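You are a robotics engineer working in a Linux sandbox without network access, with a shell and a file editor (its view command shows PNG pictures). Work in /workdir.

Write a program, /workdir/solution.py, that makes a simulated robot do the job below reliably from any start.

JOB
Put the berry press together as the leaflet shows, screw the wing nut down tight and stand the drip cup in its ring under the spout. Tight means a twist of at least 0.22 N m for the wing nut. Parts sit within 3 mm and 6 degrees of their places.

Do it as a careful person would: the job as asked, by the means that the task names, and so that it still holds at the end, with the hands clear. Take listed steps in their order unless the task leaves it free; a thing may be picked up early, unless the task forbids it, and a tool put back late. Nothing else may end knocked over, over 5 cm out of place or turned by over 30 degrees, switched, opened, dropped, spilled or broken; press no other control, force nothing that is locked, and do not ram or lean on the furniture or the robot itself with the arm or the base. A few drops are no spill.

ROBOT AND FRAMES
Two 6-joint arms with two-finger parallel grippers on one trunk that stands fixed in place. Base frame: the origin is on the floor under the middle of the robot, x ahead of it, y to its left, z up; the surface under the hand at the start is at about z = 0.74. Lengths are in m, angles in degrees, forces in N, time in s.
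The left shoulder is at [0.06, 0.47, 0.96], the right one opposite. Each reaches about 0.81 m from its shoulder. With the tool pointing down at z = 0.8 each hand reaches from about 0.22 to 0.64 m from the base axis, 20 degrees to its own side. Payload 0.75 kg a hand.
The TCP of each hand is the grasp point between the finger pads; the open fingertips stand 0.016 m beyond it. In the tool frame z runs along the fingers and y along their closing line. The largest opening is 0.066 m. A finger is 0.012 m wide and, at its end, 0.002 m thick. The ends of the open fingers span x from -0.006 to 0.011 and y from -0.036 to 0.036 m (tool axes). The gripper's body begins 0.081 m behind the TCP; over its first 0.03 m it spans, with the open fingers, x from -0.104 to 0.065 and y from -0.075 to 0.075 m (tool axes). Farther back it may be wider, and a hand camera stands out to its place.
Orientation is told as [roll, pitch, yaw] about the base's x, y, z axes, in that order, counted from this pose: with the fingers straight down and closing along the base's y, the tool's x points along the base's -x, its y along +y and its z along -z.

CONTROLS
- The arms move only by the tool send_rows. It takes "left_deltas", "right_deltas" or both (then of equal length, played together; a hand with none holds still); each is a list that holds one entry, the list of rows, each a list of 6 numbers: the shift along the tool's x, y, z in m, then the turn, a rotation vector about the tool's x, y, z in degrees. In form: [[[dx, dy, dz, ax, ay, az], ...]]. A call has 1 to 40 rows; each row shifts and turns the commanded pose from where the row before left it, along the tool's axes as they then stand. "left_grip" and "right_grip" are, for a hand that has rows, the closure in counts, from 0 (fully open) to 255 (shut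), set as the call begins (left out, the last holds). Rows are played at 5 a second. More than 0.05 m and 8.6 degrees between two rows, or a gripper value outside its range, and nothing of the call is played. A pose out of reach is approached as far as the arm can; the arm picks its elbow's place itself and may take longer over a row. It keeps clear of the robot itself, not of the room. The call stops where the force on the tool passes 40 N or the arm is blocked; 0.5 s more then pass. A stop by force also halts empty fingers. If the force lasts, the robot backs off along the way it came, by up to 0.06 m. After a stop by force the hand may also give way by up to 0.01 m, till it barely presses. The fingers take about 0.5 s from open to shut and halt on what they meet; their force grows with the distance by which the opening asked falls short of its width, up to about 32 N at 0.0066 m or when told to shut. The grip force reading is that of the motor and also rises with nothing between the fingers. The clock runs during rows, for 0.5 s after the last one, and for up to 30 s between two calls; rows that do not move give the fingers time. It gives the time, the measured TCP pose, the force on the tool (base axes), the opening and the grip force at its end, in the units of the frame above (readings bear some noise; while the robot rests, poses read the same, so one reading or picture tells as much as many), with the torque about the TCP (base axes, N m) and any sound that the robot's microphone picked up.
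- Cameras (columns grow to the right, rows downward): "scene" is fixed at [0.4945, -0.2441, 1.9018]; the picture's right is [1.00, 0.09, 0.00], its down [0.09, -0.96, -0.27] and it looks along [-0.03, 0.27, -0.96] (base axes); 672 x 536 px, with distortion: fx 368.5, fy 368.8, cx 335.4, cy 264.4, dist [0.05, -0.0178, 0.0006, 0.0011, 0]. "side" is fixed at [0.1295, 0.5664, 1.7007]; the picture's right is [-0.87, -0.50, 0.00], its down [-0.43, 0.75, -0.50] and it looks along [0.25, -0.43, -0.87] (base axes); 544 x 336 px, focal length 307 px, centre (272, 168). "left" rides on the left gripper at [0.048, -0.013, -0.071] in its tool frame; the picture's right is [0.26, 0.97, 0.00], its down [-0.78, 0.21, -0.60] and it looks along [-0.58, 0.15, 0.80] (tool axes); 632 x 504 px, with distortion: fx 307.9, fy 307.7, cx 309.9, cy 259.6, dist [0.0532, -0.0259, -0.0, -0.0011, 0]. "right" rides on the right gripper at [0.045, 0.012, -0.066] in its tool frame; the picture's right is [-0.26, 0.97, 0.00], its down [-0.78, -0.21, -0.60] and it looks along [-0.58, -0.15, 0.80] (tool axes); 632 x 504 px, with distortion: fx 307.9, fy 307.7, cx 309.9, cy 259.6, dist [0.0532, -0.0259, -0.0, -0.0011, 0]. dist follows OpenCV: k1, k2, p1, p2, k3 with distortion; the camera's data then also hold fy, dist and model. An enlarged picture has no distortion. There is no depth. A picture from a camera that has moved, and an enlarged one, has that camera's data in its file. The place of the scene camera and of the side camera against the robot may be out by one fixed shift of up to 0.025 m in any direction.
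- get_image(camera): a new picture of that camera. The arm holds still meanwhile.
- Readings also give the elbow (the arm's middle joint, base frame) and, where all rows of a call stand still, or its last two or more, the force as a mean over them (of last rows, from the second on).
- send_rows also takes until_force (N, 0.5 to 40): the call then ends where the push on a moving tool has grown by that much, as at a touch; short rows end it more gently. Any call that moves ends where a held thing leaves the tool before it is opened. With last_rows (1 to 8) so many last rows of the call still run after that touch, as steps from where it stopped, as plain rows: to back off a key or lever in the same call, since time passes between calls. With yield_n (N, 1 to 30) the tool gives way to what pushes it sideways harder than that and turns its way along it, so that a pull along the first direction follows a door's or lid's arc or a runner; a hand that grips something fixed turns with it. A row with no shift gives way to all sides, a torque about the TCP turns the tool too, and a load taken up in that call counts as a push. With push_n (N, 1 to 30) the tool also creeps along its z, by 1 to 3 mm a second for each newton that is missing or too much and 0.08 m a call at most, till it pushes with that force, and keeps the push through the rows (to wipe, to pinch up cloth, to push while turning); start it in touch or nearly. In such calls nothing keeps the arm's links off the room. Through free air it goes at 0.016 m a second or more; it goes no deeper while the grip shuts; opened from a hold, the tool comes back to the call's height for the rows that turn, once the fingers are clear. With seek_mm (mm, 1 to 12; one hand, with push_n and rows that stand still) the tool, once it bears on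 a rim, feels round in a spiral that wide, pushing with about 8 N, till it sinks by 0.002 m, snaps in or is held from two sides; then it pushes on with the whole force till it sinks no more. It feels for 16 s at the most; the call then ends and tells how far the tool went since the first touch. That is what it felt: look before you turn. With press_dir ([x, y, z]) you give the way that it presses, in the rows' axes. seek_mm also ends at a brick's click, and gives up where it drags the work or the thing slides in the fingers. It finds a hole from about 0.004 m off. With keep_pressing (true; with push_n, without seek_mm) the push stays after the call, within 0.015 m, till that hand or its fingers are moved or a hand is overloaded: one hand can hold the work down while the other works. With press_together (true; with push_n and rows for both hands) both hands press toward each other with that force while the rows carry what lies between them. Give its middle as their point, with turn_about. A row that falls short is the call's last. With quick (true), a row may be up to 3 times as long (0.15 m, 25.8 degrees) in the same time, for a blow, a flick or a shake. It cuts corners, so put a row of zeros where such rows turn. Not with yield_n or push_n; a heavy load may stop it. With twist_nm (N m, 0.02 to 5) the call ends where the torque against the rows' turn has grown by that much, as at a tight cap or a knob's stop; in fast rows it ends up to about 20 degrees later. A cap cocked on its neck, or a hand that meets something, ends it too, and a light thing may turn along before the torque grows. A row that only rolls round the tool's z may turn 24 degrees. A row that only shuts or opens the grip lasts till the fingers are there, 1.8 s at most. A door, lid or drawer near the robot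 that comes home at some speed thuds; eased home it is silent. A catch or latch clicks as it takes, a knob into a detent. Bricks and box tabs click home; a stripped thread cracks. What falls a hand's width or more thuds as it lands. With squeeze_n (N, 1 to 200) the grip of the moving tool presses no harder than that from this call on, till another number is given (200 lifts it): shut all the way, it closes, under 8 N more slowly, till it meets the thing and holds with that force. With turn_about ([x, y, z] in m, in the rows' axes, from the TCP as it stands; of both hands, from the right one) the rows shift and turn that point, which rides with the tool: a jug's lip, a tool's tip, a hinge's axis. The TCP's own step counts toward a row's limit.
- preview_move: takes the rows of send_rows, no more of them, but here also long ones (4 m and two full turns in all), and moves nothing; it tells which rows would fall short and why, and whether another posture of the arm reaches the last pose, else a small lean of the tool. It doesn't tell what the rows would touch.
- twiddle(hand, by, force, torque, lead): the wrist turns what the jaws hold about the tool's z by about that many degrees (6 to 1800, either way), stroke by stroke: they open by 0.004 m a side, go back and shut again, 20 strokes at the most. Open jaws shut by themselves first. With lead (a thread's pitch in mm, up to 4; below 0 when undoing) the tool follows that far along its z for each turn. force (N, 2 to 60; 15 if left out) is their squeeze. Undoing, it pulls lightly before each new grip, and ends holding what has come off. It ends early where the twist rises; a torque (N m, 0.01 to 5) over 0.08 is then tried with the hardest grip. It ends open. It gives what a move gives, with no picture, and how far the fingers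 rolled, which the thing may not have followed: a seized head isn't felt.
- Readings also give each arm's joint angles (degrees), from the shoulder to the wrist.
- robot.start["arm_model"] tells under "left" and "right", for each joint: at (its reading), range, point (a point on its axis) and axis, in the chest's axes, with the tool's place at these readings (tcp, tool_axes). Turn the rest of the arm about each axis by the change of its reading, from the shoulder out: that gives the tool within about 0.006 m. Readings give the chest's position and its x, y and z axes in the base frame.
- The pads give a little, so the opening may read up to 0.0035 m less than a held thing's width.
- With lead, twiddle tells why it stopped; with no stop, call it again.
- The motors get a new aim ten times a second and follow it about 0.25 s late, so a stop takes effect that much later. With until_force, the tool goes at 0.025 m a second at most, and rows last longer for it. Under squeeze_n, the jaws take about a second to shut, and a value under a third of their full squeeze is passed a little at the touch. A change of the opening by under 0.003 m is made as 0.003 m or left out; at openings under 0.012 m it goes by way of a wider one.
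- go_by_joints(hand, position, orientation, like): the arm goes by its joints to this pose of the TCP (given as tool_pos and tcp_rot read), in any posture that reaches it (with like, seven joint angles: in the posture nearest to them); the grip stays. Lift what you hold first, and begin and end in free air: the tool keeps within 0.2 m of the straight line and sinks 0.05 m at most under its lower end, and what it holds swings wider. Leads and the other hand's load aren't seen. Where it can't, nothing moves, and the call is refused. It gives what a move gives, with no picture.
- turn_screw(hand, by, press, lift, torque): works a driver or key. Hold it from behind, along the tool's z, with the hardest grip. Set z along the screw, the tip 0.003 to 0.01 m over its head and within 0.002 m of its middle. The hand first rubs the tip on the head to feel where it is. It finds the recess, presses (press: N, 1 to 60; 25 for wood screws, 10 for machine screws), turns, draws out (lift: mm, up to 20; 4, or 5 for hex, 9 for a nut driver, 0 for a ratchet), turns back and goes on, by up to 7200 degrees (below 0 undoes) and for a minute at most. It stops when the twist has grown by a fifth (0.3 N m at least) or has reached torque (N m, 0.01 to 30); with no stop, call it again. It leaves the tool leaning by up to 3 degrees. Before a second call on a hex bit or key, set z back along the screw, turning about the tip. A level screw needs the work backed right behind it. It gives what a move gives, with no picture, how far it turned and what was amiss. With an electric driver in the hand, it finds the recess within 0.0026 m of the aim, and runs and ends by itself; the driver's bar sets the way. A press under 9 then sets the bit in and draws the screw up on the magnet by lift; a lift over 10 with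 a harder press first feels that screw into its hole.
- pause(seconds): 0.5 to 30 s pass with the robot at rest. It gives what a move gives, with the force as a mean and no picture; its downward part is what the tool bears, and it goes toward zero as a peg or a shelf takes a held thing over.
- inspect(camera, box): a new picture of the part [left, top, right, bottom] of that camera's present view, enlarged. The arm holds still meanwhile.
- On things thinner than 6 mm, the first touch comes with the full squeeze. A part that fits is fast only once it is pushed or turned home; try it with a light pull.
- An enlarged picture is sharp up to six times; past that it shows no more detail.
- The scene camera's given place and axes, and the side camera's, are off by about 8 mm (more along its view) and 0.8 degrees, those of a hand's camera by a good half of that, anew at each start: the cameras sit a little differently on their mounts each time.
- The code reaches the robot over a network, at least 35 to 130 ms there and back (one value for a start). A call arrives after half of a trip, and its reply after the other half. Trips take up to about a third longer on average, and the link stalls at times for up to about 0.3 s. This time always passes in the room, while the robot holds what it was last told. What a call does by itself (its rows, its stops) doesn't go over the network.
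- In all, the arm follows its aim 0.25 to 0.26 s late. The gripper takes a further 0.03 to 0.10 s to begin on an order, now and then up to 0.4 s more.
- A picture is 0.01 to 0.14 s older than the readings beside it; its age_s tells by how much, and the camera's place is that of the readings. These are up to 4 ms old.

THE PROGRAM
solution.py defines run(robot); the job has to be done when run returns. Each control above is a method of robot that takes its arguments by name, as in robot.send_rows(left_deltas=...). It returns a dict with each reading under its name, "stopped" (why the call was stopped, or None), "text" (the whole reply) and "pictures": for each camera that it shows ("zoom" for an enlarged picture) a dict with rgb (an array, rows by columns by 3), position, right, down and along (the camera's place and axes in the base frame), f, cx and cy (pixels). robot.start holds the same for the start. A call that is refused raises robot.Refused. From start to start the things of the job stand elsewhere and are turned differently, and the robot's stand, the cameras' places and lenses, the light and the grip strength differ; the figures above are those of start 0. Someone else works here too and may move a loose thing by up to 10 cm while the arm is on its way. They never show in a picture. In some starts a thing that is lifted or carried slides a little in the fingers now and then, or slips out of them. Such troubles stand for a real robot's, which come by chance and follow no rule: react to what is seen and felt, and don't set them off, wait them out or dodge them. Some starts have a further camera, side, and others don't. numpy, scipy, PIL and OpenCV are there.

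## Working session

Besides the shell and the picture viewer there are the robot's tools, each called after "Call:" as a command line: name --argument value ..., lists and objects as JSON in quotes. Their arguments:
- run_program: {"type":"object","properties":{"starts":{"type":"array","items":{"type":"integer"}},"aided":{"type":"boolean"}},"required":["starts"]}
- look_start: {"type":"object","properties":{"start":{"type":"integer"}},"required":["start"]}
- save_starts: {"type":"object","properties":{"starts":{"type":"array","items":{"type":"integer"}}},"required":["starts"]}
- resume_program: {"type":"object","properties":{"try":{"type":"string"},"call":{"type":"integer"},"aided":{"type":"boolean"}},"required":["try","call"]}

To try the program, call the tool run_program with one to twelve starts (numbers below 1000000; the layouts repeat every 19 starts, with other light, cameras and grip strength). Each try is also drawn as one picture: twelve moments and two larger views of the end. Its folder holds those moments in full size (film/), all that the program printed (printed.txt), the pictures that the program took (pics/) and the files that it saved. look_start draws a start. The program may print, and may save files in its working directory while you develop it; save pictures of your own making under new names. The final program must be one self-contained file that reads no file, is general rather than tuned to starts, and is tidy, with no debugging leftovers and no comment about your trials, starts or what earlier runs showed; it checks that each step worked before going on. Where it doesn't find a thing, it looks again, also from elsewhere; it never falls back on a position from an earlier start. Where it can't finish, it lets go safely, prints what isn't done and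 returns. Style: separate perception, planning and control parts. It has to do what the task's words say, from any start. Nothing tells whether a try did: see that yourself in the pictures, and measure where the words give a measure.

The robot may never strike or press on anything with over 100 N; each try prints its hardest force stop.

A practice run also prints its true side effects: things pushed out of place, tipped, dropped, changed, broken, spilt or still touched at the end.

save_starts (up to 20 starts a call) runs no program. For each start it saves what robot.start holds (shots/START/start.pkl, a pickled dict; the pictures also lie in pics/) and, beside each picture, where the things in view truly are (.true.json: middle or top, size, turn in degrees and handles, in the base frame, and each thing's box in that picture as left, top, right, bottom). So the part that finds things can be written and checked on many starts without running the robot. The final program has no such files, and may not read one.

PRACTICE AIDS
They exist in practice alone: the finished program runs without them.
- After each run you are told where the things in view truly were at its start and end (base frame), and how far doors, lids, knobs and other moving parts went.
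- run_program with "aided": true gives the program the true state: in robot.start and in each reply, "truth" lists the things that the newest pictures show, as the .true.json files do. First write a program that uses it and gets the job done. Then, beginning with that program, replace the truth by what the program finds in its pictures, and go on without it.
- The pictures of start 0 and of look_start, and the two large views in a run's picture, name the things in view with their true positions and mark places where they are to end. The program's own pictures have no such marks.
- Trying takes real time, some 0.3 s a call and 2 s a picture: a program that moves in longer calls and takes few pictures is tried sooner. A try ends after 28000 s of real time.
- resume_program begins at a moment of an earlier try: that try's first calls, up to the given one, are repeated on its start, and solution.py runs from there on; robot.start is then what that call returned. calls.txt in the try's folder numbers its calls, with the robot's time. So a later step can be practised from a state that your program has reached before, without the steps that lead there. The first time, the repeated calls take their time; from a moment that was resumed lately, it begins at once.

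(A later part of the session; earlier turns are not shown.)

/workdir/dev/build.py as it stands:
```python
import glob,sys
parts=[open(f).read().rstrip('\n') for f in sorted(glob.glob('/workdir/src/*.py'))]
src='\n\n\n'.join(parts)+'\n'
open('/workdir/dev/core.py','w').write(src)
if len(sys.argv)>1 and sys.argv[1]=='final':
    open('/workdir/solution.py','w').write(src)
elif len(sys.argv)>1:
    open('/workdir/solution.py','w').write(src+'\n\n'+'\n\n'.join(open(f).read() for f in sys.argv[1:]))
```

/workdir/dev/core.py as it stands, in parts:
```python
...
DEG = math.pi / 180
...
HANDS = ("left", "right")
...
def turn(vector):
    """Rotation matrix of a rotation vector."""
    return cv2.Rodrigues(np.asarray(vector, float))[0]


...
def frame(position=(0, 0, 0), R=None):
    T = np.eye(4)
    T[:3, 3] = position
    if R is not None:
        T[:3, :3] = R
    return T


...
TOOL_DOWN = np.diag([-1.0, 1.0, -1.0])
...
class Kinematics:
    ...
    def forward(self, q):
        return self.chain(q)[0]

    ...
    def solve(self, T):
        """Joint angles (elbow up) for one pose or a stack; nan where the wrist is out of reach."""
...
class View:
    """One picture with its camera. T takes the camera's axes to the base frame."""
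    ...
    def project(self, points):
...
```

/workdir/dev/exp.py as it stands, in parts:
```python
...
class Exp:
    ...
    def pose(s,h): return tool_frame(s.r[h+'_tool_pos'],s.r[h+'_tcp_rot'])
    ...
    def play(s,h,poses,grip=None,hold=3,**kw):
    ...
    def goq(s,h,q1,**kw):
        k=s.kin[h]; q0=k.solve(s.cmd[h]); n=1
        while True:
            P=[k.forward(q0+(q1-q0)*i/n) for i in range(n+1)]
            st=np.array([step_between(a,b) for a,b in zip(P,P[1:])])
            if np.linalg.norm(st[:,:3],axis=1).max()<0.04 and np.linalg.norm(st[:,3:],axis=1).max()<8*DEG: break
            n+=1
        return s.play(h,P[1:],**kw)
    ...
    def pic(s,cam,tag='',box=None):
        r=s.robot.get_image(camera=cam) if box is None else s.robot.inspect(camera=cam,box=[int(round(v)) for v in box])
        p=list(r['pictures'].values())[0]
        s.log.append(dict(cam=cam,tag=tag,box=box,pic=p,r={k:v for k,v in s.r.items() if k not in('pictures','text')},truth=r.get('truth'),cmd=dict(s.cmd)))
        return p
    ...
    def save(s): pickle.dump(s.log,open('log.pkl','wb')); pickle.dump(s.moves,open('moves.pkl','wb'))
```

View /workdir/dev/a.png

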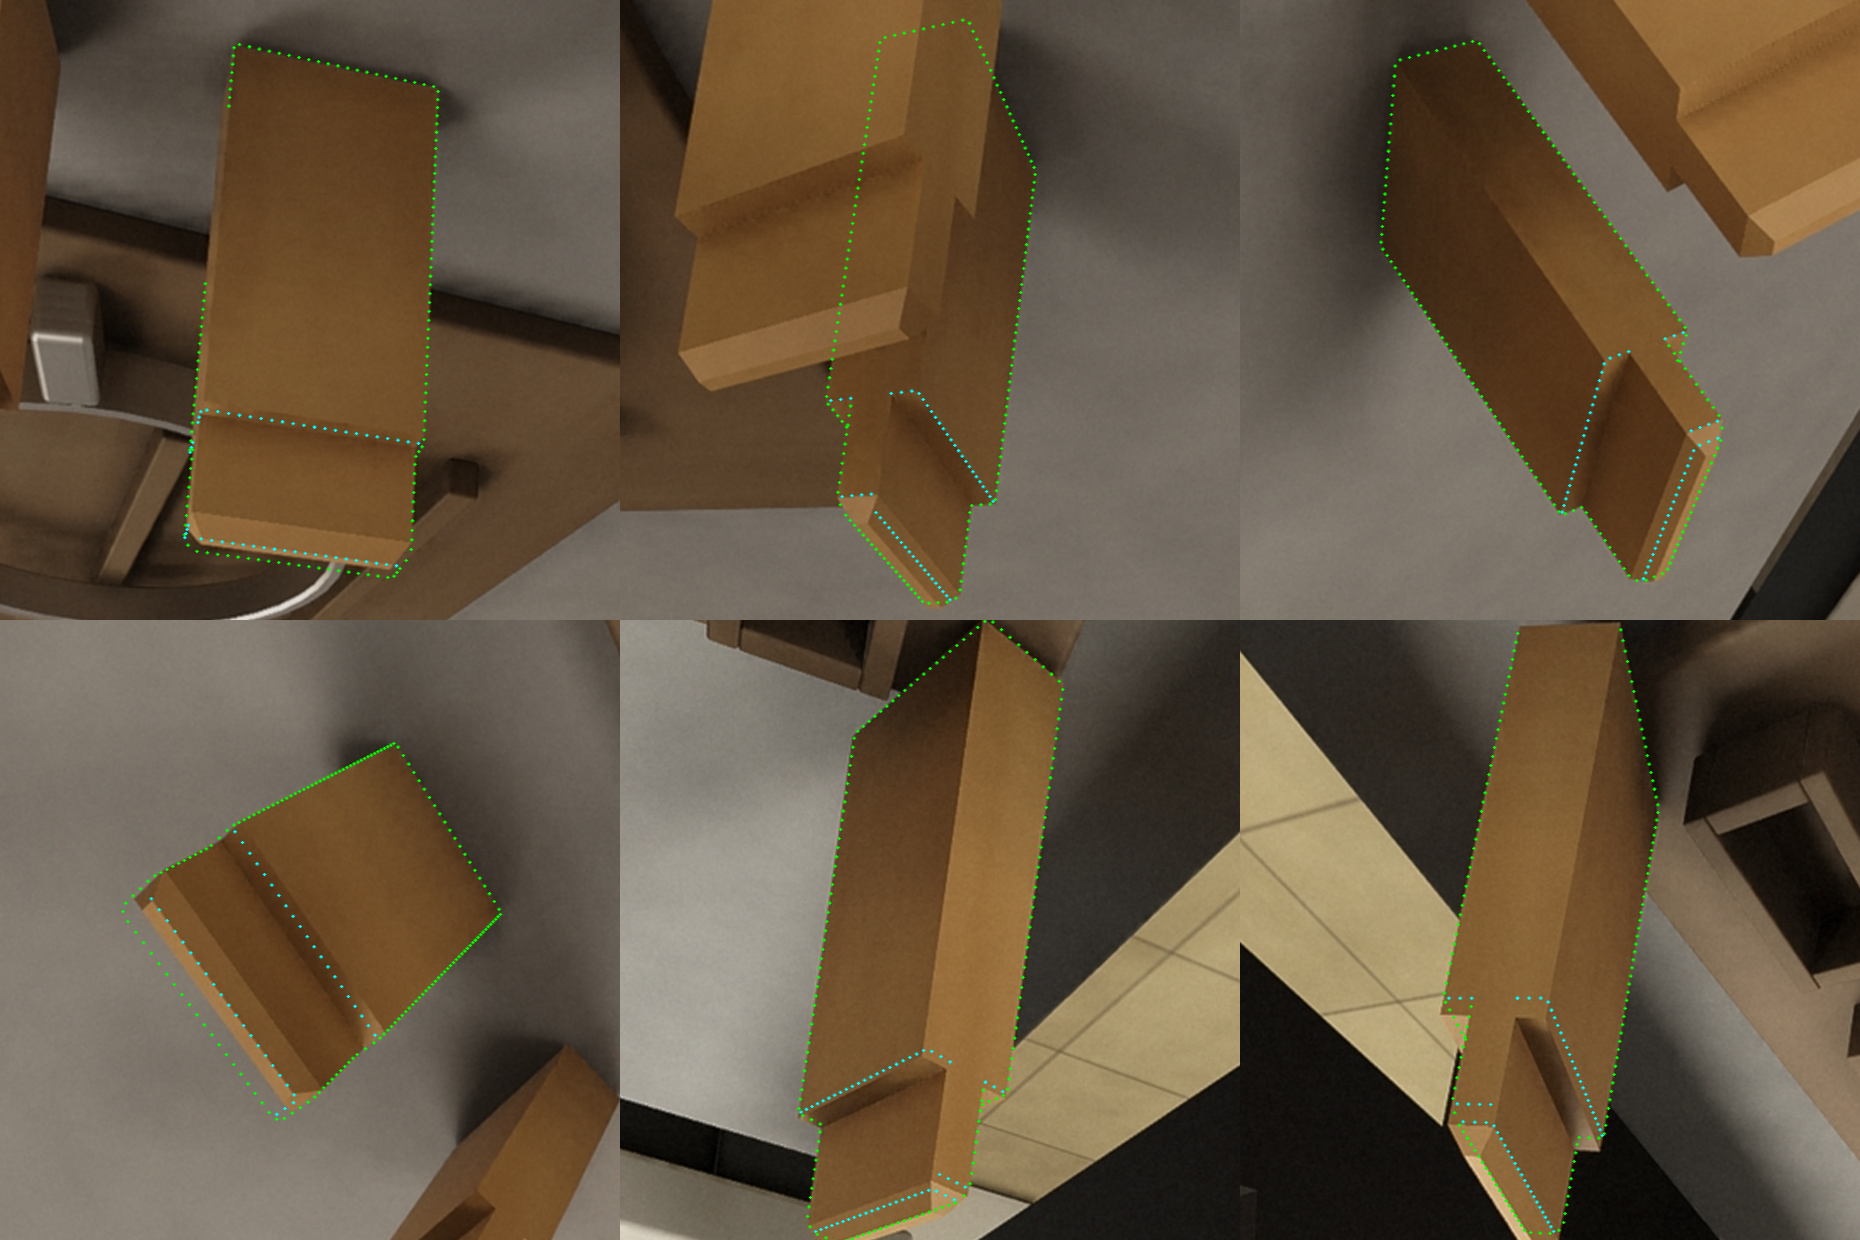

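```bash
cd /workdir && cat > dev/e_step.py <<'EOF'
def run(robot):
    e=Exp(robot); h='left'; k=e.kin[h]; out=[]
    e.goq('right',np.radians([-20,-10,95,0,90,0]))
    R=turn(np.array([0.6,0.6,0])*-35*DEG)@TOOL_DOWN
    T=frame([0.44,0.05,1.02],R); q0=k.solve(T); print(np.degrees(q0).round())
    e.goq(h,q0)
    def rd(): return np.degrees(k.solve(e.pose(h))-q0)
    for j in range(6):
        for a in list(np.arange(1,9)*.2)+list(np.arange(7,-9,-1)*.2)+list(np.arange(-7,1)*.2):
            q=q0.copy(); q[j]+=a*DEG; e.play(h,[k.forward(q)],hold=1); out.append(('step',j,a,rd(),e.r[h+'_contact_force']))
    rng=np.random.default_rng(0)
    for amp,n in ((1.0,6),(1.5,10),(1.5,16)):
      for i in range(8):
        d=rng.normal(0,.4,6); P=[]
        for s in range(n):
            P+=[k.forward(q0+(d+(-1)**s*amp*(1-s/n)*np.array([.5,1,1,1,.7,1]))*DEG)]
        e.play(h,P+[k.forward(q0+d*DEG)],hold=1); out.append(('dither',amp,n,rd()-d))
    for i in range(5):
        e.r=robot.pause(seconds=2); out.append(('pause',0,0,rd()-d))
    pickle.dump(out,open('out.pkl','wb'))
EOF
python3 dev/build.py dev/exp.py dev/e_step.py
```

```text
(no output)
```

Call:
run_program --starts '[1,20]'

```text
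start 1: the program crashed; ended at 224 s after 203 calls; force stops 0; side effects: none; picture: runs/009_start1/film.png
truly, at the start (base frame, m): sieve disc middle [0.343, -0.251, 0.759], turned -104.0 degrees; basket stave middle [0.32, 0.48, 0.779], turned 42.0 degrees; basket stave middle [0.291, 0.097, 0.779], turned 89.0 degrees; basket stave middle [0.467, 0.532, 0.779], turned -52.0 degrees; basket stave middle [0.391, 0.504, 0.779], turned -2.0 degrees; basket stave middle [0.307, 0.316, 0.787], turned 68.0 degrees; basket stave middle [0.611, 0.075, 0.779], turned 47.0 degrees; basket stave middle [0.28, 0.055, 0.779], turned 136.0 degrees; basket stave middle [0.588, 0.141, 0.779], turned -142.0 degrees; steel hoop middle [0.58, 0.3, 0.762], turned -119.0 degrees; press plate middle [0.424, -0.549, 0.77], turned -166.0 degrees; spacer block middle [0.482, -0.209, 0.753], turned -72.0 degrees; spacer block middle [0.726, -0.386, 0.745], turned -131.0 degrees; thrust washer middle [0.458, -0.4, 0.76], turned -94.0 degrees; drip cup middle [0.497, -0.306, 0.765], turned 27.0 degrees; wing nut middle [0.672, -0.198, 0.752], turned -135.0 degrees
truly, at the end (base frame, m): sieve disc middle [0.343, -0.251, 0.759], turned -104.0 degrees; basket stave middle [0.32, 0.48, 0.779], turned 42.0 degrees; basket stave middle [0.291, 0.097, 0.779], turned 89.0 degrees; basket stave middle [0.467, 0.532, 0.779], turned -52.0 degrees; basket stave middle [0.391, 0.504, 0.779], turned -2.0 degrees; basket stave middle [0.307, 0.316, 0.787], turned 68.0 degrees; basket stave middle [0.611, 0.075, 0.779], turned 47.0 degrees; basket stave middle [0.28, 0.055, 0.779], turned 136.0 degrees; basket stave middle [0.588, 0.141, 0.779], turned -142.0 degrees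; steel hoop middle [0.58, 0.3, 0.762], turned -119.0 degrees; press plate middle [0.424, -0.549, 0.77], turned -166.0 degrees; spacer block middle [0.482, -0.209, 0.753], turned -72.0 degrees; spacer block middle [0.726, -0.386, 0.745], turned -131.0 degrees; thrust washer middle [0.458, -0.4, 0.76], turned -94.0 degrees; drip cup middle [0.497, -0.306, 0.765], turned 27.0 degrees; wing nut middle [0.672, -0.198, 0.752], turned -135.0 degrees
[-48.  22.  72.   2.  56. -49.]
Traceback (most recent call last):
  File "solution.py", line 705, in run
    e.play(h,P+[k.forward(q0+d*DEG)],hold=1); out.append(('dither',amp,n,rd()-d))
    ~~~~~~^^^^^^^^^^^^^^^^^^^^^^^^^^^^^^^^^^
  File "solution.py", line 660, in play
    s.r=s.robot.send_rows(**k,**kw); rr=rr[40:]
        ~~~~~~~~~~~~~~~~~^^^^^^^^^^
Refused: row 2 steps farther than a row can; nothing moved

start 20: the program crashed; ended at 209 s after 203 calls; force stops 0; side effects: none; picture: runs/009_start20/film.png
truly, at the start (base frame, m): sieve disc middle [0.343, -0.251, 0.759], turned -104.0 degrees; basket stave middle [0.32, 0.48, 0.779], turned 42.0 degrees; basket stave middle [0.291, 0.097, 0.779], turned 89.0 degrees; basket stave middle [0.467, 0.532, 0.779], turned -52.0 degrees; basket stave middle [0.391, 0.504, 0.779], turned -2.0 degrees; basket stave middle [0.307, 0.316, 0.787], turned 68.0 degrees; basket stave middle [0.611, 0.075, 0.779], turned 47.0 degrees; basket stave middle [0.28, 0.055, 0.779], turned 136.0 degrees; basket stave middle [0.588, 0.141, 0.779], turned -142.0 degrees; steel hoop middle [0.58, 0.3, 0.762], turned -119.0 degrees; press plate middle [0.424, -0.549, 0.77], turned -166.0 degrees; spacer block middle [0.482, -0.209, 0.753], turned -72.0 degrees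; spacer block middle [0.726, -0.386, 0.745], turned -131.0 degrees; thrust washer middle [0.458, -0.4, 0.76], turned -94.0 degrees; drip cup middle [0.497, -0.306, 0.765], turned 27.0 degrees; wing nut middle [0.672, -0.198, 0.752], turned -135.0 degrees
truly, at the end (base frame, m): sieve disc middle [0.343, -0.251, 0.759], turned -104.0 degrees; basket stave middle [0.32, 0.48, 0.779], turned 42.0 degrees; basket stave middle [0.291, 0.097, 0.779], turned 89.0 degrees; basket stave middle [0.467, 0.532, 0.779], turned -52.0 degrees; basket stave middle [0.391, 0.504, 0.779], turned -2.0 degrees; basket stave middle [0.307, 0.316, 0.787], turned 68.0 degrees; basket stave middle [0.611, 0.075, 0.779], turned 47.0 degrees; basket stave middle [0.28, 0.055, 0.779], turned 136.0 degrees; basket stave middle [0.588, 0.141, 0.779], turned -142.0 degrees; steel hoop middle [0.58, 0.3, 0.762], turned -119.0 degrees; press plate middle [0.424, -0.549, 0.77], turned -166.0 degrees; spacer block middle [0.482, -0.209, 0.753], turned -72.0 degrees; spacer block middle [0.726, -0.386, 0.745], turned -131.0 degrees; thrust washer middle [0.458, -0.4, 0.76], turned -94.0 degrees; drip cup middle [0.497, -0.306, 0.765], turned 27.0 degrees; wing nut middle [0.672, -0.198, 0.752], turned -135.0 degrees
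[-48.  22.  72.   2.  56. -49.]
Traceback (most recent call last):
  File "solution.py", line 705, in run
    e.play(h,P+[k.forward(q0+d*DEG)],hold=1); out.append(('dither',amp,n,rd()-d))
    ~~~~~~^^^^^^^^^^^^^^^^^^^^^^^^^^^^^^^^^^
  File "solution.py", line 660, in play
    s.r=s.robot.send_rows(**k,**kw); rr=rr[40:]
        ~~~~~~~~~~~~~~~~~^^^^^^^^^^
Refused: row 2 steps farther than a row can; nothing moved
```

```bash
cd /workdir && sed -i 's/np.array(\[.5,1,1,1,.7,1\])/np.array([.5,.9,-1,-.7,.7,.7])/; s/^    rng=np.random.default_rng(0)/    rng=np.random.default_rng(0); pickle.dump(out,open("out.pkl","wb"))/' dev/e_step.py && python3 dev/build.py dev/exp.py dev/e_step.py
```

```text
(no output)
```

Call:
run_program --starts '[1,20]' --aided true

```text
start 1: the program ran to its end; ended at 295 s after 223 calls; force stops 0; side effects: none; picture: runs/010_start1/film.png
truly, at the start (base frame, m): sieve disc middle [0.343, -0.251, 0.759], turned -104.0 degrees; basket stave middle [0.32, 0.48, 0.779], turned 42.0 degrees; basket stave middle [0.291, 0.097, 0.779], turned 89.0 degrees; basket stave middle [0.467, 0.532, 0.779], turned -52.0 degrees; basket stave middle [0.391, 0.504, 0.779], turned -2.0 degrees; basket stave middle [0.307, 0.316, 0.787], turned 68.0 degrees; basket stave middle [0.611, 0.075, 0.779], turned 47.0 degrees; basket stave middle [0.28, 0.055, 0.779], turned 136.0 degrees; basket stave middle [0.588, 0.141, 0.779], turned -142.0 degrees; steel hoop middle [0.58, 0.3, 0.762], turned -119.0 degrees; press plate middle [0.424, -0.549, 0.77], turned -166.0 degrees; spacer block middle [0.482, -0.209, 0.753], turned -72.0 degrees; spacer block middle [0.726, -0.386, 0.745], turned -131.0 degrees; thrust washer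 middle [0.458, -0.4, 0.76], turned -94.0 degrees; drip cup middle [0.497, -0.306, 0.765], turned 27.0 degrees; wing nut middle [0.672, -0.198, 0.752], turned -135.0 degrees
truly, at the end (base frame, m): sieve disc middle [0.343, -0.251, 0.759], turned -104.0 degrees; basket stave middle [0.32, 0.48, 0.779], turned 42.0 degrees; basket stave middle [0.291, 0.097, 0.779], turned 89.0 degrees; basket stave middle [0.467, 0.532, 0.779], turned -52.0 degrees; basket stave middle [0.391, 0.504, 0.779], turned -2.0 degrees; basket stave middle [0.307, 0.316, 0.787], turned 68.0 degrees; basket stave middle [0.611, 0.075, 0.779], turned 47.0 degrees; basket stave middle [0.28, 0.055, 0.779], turned 136.0 degrees; basket stave middle [0.588, 0.141, 0.779], turned -142.0 degrees; steel hoop middle [0.58, 0.3, 0.762], turned -119.0 degrees; press plate middle [0.424, -0.549, 0.77], turned -166.0 degrees; spacer block middle [0.482, -0.209, 0.753], turned -72.0 degrees; spacer block middle [0.726, -0.386, 0.745], turned -131.0 degrees; thrust washer middle [0.458, -0.4, 0.76], turned -94.0 degrees; drip cup middle [0.497, -0.306, 0.765], turned 27.0 degrees; wing nut middle [0.672, -0.198, 0.752], turned -135.0 degrees
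[-48.  22.  72.   2.  56. -49.]

start 20: the program ran to its end; ended at 280 s after 223 calls; force stops 0; side effects: none; picture: runs/010_start20/film.png
truly, at the start (base frame, m): sieve disc middle [0.343, -0.251, 0.759], turned -104.0 degrees; basket stave middle [0.32, 0.48, 0.779], turned 42.0 degrees; basket stave middle [0.291, 0.097, 0.779], turned 89.0 degrees; basket stave middle [0.467, 0.532, 0.779], turned -52.0 degrees; basket stave middle [0.391, 0.504, 0.779], turned -2.0 degrees; basket stave middle [0.307, 0.316, 0.787], turned 68.0 degrees; basket stave middle [0.611, 0.075, 0.779], turned 47.0 degrees; basket stave middle [0.28, 0.055, 0.779], turned 136.0 degrees; basket stave middle [0.588, 0.141, 0.779], turned -142.0 degrees; steel hoop middle [0.58, 0.3, 0.762], turned -119.0 degrees; press plate middle [0.424, -0.549, 0.77], turned -166.0 degrees; spacer block middle [0.482, -0.209, 0.753], turned -72.0 degrees; spacer block middle [0.726, -0.386, 0.745], turned -131.0 degrees; thrust washer middle [0.458, -0.4, 0.76], turned -94.0 degrees; drip cup middle [0.497, -0.306, 0.765], turned 27.0 degrees; wing nut middle [0.672, -0.198, 0.752], turned -135.0 degrees
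truly, at the end (base frame, m): sieve disc middle [0.343, -0.251, 0.759], turned -104.0 degrees; basket stave middle [0.32, 0.48, 0.779], turned 42.0 degrees; basket stave middle [0.291, 0.097, 0.779], turned 89.0 degrees; basket stave middle [0.467, 0.532, 0.779], turned -52.0 degrees; basket stave middle [0.391, 0.504, 0.779], turned -2.0 degrees; basket stave middle [0.307, 0.316, 0.787], turned 68.0 degrees; basket stave middle [0.611, 0.075, 0.779], turned 47.0 degrees; basket stave middle [0.28, 0.055, 0.779], turned 136.0 degrees; basket stave middle [0.588, 0.141, 0.779], turned -142.0 degrees; steel hoop middle [0.58, 0.3, 0.762], turned -119.0 degrees; press plate middle [0.424, -0.549, 0.77], turned -166.0 degrees; spacer block middle [0.482, -0.209, 0.753], turned -72.0 degrees; spacer block middle [0.726, -0.386, 0.745], turned -131.0 degrees; thrust washer middle [0.458, -0.4, 0.76], turned -94.0 degrees; drip cup middle [0.497, -0.306, 0.765], turned 27.0 degrees; wing nut middle [0.672, -0.198, 0.752], turned -135.0 degrees
[-48.  22.  72.   2.  56. -49.]
```

```bash
cd /workdir && python3 - <<'EOF'
import pickle,numpy as np
np.set_printoptions(linewidth=200,formatter={'float':lambda v:'%5.2f'%v})
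for r in ('010_start1','010_start20'):
    O=pickle.load(open(f'runs/{r}/out.pkl','rb'))
    print('a ',np.array([o[2] for o in O if o[0]=='step' and o[1]==0]))
    for j in range(6): print(j,' '.join('%5.2f'%o[3][j] for o in O if o[0]=='step' and o[1]==j))
    for key in ((1.0,6),(1.5,10),(1.5,16)):
        d=np.array([o[3] for o in O if o[0]=='dither' and o[1:3]==key]); print(key,d.mean(0),d.std(0))
    print(np.array([o[3] for o in O if o[0]=='pause']))
EOF
```

```text
a  [ 0.20  0.40  0.60  0.80  1.00  1.20  1.40  1.60  1.40  1.20  1.00  0.80  0.60  0.40  0.20  0.00 -0.20 -0.40 -0.60 -0.80 -1.00 -1.20 -1.40 -1.60 -1.40 -1.20 -1.00 -0.80 -0.60 -0.40 -0.20  0.00]
0  0.34  0.43  0.56  0.88  1.12  1.14  1.46  1.71  1.71  1.29  1.07  1.07  0.85  0.58  0.46  0.18  0.16 -0.17 -0.28 -0.53 -0.73 -1.11 -1.36 -1.49 -1.49 -1.26 -0.98 -1.01 -0.81 -0.58 -0.27 -0.02
1 -0.27 -0.22 -0.15 -0.02 -0.01  0.11  0.54  0.90  0.88  0.92  0.89  0.87  0.87  0.89  0.83  0.78  0.83  0.73  0.67  0.46  0.31  0.14 -0.45 -0.45 -0.44 -0.52 -0.57 -0.49 -0.55 -0.51 -0.51 -0.50
2 -0.10  0.04  0.58  0.68  0.65  1.02  1.19  1.51  1.53  1.50  1.43  0.99  0.92  0.61  0.58  0.28 -0.34 -0.52 -0.45 -0.66 -0.91 -0.98 -1.04 -1.02 -1.04 -1.06 -1.09 -0.96 -0.51 -0.53 -0.43 -0.37
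3 -0.30 -0.31  0.11  0.20  0.50  0.39  0.72  1.26  1.19  1.08  0.65  0.74  0.21  0.21  0.21 -0.23 -0.33 -0.76 -0.76 -1.19 -1.29 -1.29 -1.70 -1.80 -1.80 -1.80 -1.45 -1.45 -0.94 -0.93 -0.61 -0.60
4  0.07  0.54  0.51  0.56  0.86  1.07  1.36  1.53  1.66  1.41  1.29  1.29  0.72  0.70  0.63  0.12  0.12  0.21 -0.17 -0.16 -0.83 -0.83 -0.79 -1.36 -1.16 -1.14 -0.85 -0.55 -0.56 -0.35 -0.38 -0.16
5  0.35  0.50  0.42  0.88  0.83  1.21  1.21  1.90  1.91  1.53  1.38  0.86  0.85  0.86  0.31  0.31  0.38  0.03  0.03 -0.53 -0.52 -0.97 -0.97 -1.10 -1.10 -1.10 -1.09 -0.78 -0.77 -0.70 -0.50 -0.13
(1.0, 6) [ 0.07  0.15  0.02 -0.36  0.31  0.07] [ 0.06  0.20  0.15  0.09  0.11  0.07]
(1.5, 10) [ 0.05  0.28  0.14 -0.40  0.20  0.09] [ 0.05  0.29  0.13  0.07  0.11  0.18]
(1.5, 16) [ 0.07  0.27  0.03 -0.37  0.29  0.09] [ 0.07  0.20  0.22  0.11  0.21  0.15]
[[ 0.04  0.25  0.10 -0.23  0.15 -0.08]
 [ 0.03  0.26  0.04 -0.23  0.20 -0.09]
 [ 0.07  0.23  0.09 -0.33  0.12 -0.00]
 [ 0.04  0.21  0.07 -0.23  0.08 -0.04]
 [ 0.04  0.24 -0.01 -0.23  0.14 -0.04]]
a  [ 0.20  0.40  0.60  0.80  1.00  1.20  1.40  1.60  1.40  1.20  1.00  0.80  0.60  0.40  0.20  0.00 -0.20 -0.40 -0.60 -0.80 -1.00 -1.20 -1.40 -1.60 -1.40 -1.20 -1.00 -0.80 -0.60 -0.40 -0.20  0.00]
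0 -0.04  0.33  0.57  0.88  0.85  1.07  1.33  1.51  1.53  1.30  1.13  0.88  0.79  0.40  0.25  0.07 -0.14 -0.20 -0.54 -0.78 -0.82 -1.02 -1.28 -1.58 -1.56 -1.30 -1.08 -0.86 -0.64 -0.50 -0.29 -0.08
1 -0.02  0.01 -0.01  0.28  0.34  0.63  0.74  0.95  1.05  1.02  1.07  1.06  1.00  0.99  0.96  0.96  0.89  0.71  0.66  0.43  0.01 -0.12 -0.16 -0.51 -0.54 -0.57 -0.58 -0.64 -0.62 -0.63 -0.64 -0.48
2  0.07 -0.05  0.10  0.45  0.94  1.03  1.06  1.17  1.11  1.14  1.09  0.96  0.79  0.62  0.58  0.36  0.02  0.07 -0.16 -0.57 -0.67 -0.90 -1.32 -1.36 -1.44 -1.21 -1.19 -1.12 -1.14 -0.93 -0.09 -0.09
3  0.10  0.20  0.28  0.98  0.97  0.97  1.57  1.57  1.57  1.30  1.30  1.12  0.78  0.62  0.53  0.25  0.18  0.08  0.00 -0.87 -0.76 -0.76 -0.76 -1.48 -1.55 -1.64 -1.65 -1.04 -1.04 -1.03 -0.33 -0.44
4  0.25  0.76  0.76  0.73  0.84  0.82  1.81  1.84  1.86  1.81  1.45  1.37  1.40  0.86  0.86  0.15  0.12  0.13  0.19 -0.28 -0.37 -0.33 -0.96 -0.94 -0.92 -1.11 -0.63 -0.63 -0.27 -0.24  0.14  0.13
5  0.19  0.19  0.58  0.48  0.84  0.84  1.32  1.33  1.33  1.32  1.32  0.85  0.85  0.18  0.19  0.19 -0.30 -0.29 -0.29 -0.77 -0.78 -1.24 -1.15 -1.15 -1.15 -1.15 -1.28 -0.94 -0.91 -0.49 -0.49 -0.19
(1.0, 6) [ 0.01  0.16 -0.13 -0.05  0.39 -0.10] [ 0.06  0.20  0.16  0.13  0.21  0.15]
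(1.5, 10) [ 0.04  0.32 -0.00 -0.09  0.33  0.02] [ 0.08  0.23  0.12  0.14  0.16  0.20]
(1.5, 16) [ 0.02  0.26 -0.02 -0.07  0.41 -0.06] [ 0.08  0.20  0.10  0.12  0.13  0.17]
[[ 0.16  0.21 -0.09 -0.07  0.47 -0.02]
 [ 0.15  0.24 -0.22 -0.06  0.58 -0.03]
 [ 0.14  0.28 -0.34 -0.06  0.66 -0.04]
 [ 0.13  0.20 -0.22 -0.05  0.48 -0.02]
 [ 0.11  0.22 -0.25 -0.03  0.49 -0.05]]
```

```bash
cd /workdir && cat > dev/e_mosaic.py <<'EOF'
def run(robot):
    e=Exp(robot)
    park={'left':np.radians([35,-30,75,0,100,0]),'right':np.radians([-35,-30,75,0,100,0])}
    for h in HANDS: e.goq(h,park[h])
    c=e.pic('scene','all')
    if 'side' in robot.start['pictures']: e.pic('side','all')
    v=View(c,np.ones(3)); H,W=c['rgb'].shape[:2]
    px=v.project(np.array([[x,y,z] for x in(.16,.86) for y in(-.78,.78) for z in (.74,.82)]))
    lo=np.maximum(px.min(0),0); hi=np.minimum(px.max(0),[W,H]); size=np.array([W,H])/3.5
    n=np.ceil((hi-lo-8)/(size-8)).astype(int)
    for u in np.linspace(lo[0],hi[0]-size[0],n[0]):
        for w in np.linspace(lo[1],hi[1]-size[1],n[1]): e.pic('scene','tile',[u,w,u+size[0],w+size[1]])
    for h in HANDS: e.pic(h,'park')
    e.save()
EOF
python3 dev/build.py dev/exp.py dev/e_mosaic.py
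```

```text
(no output)
```

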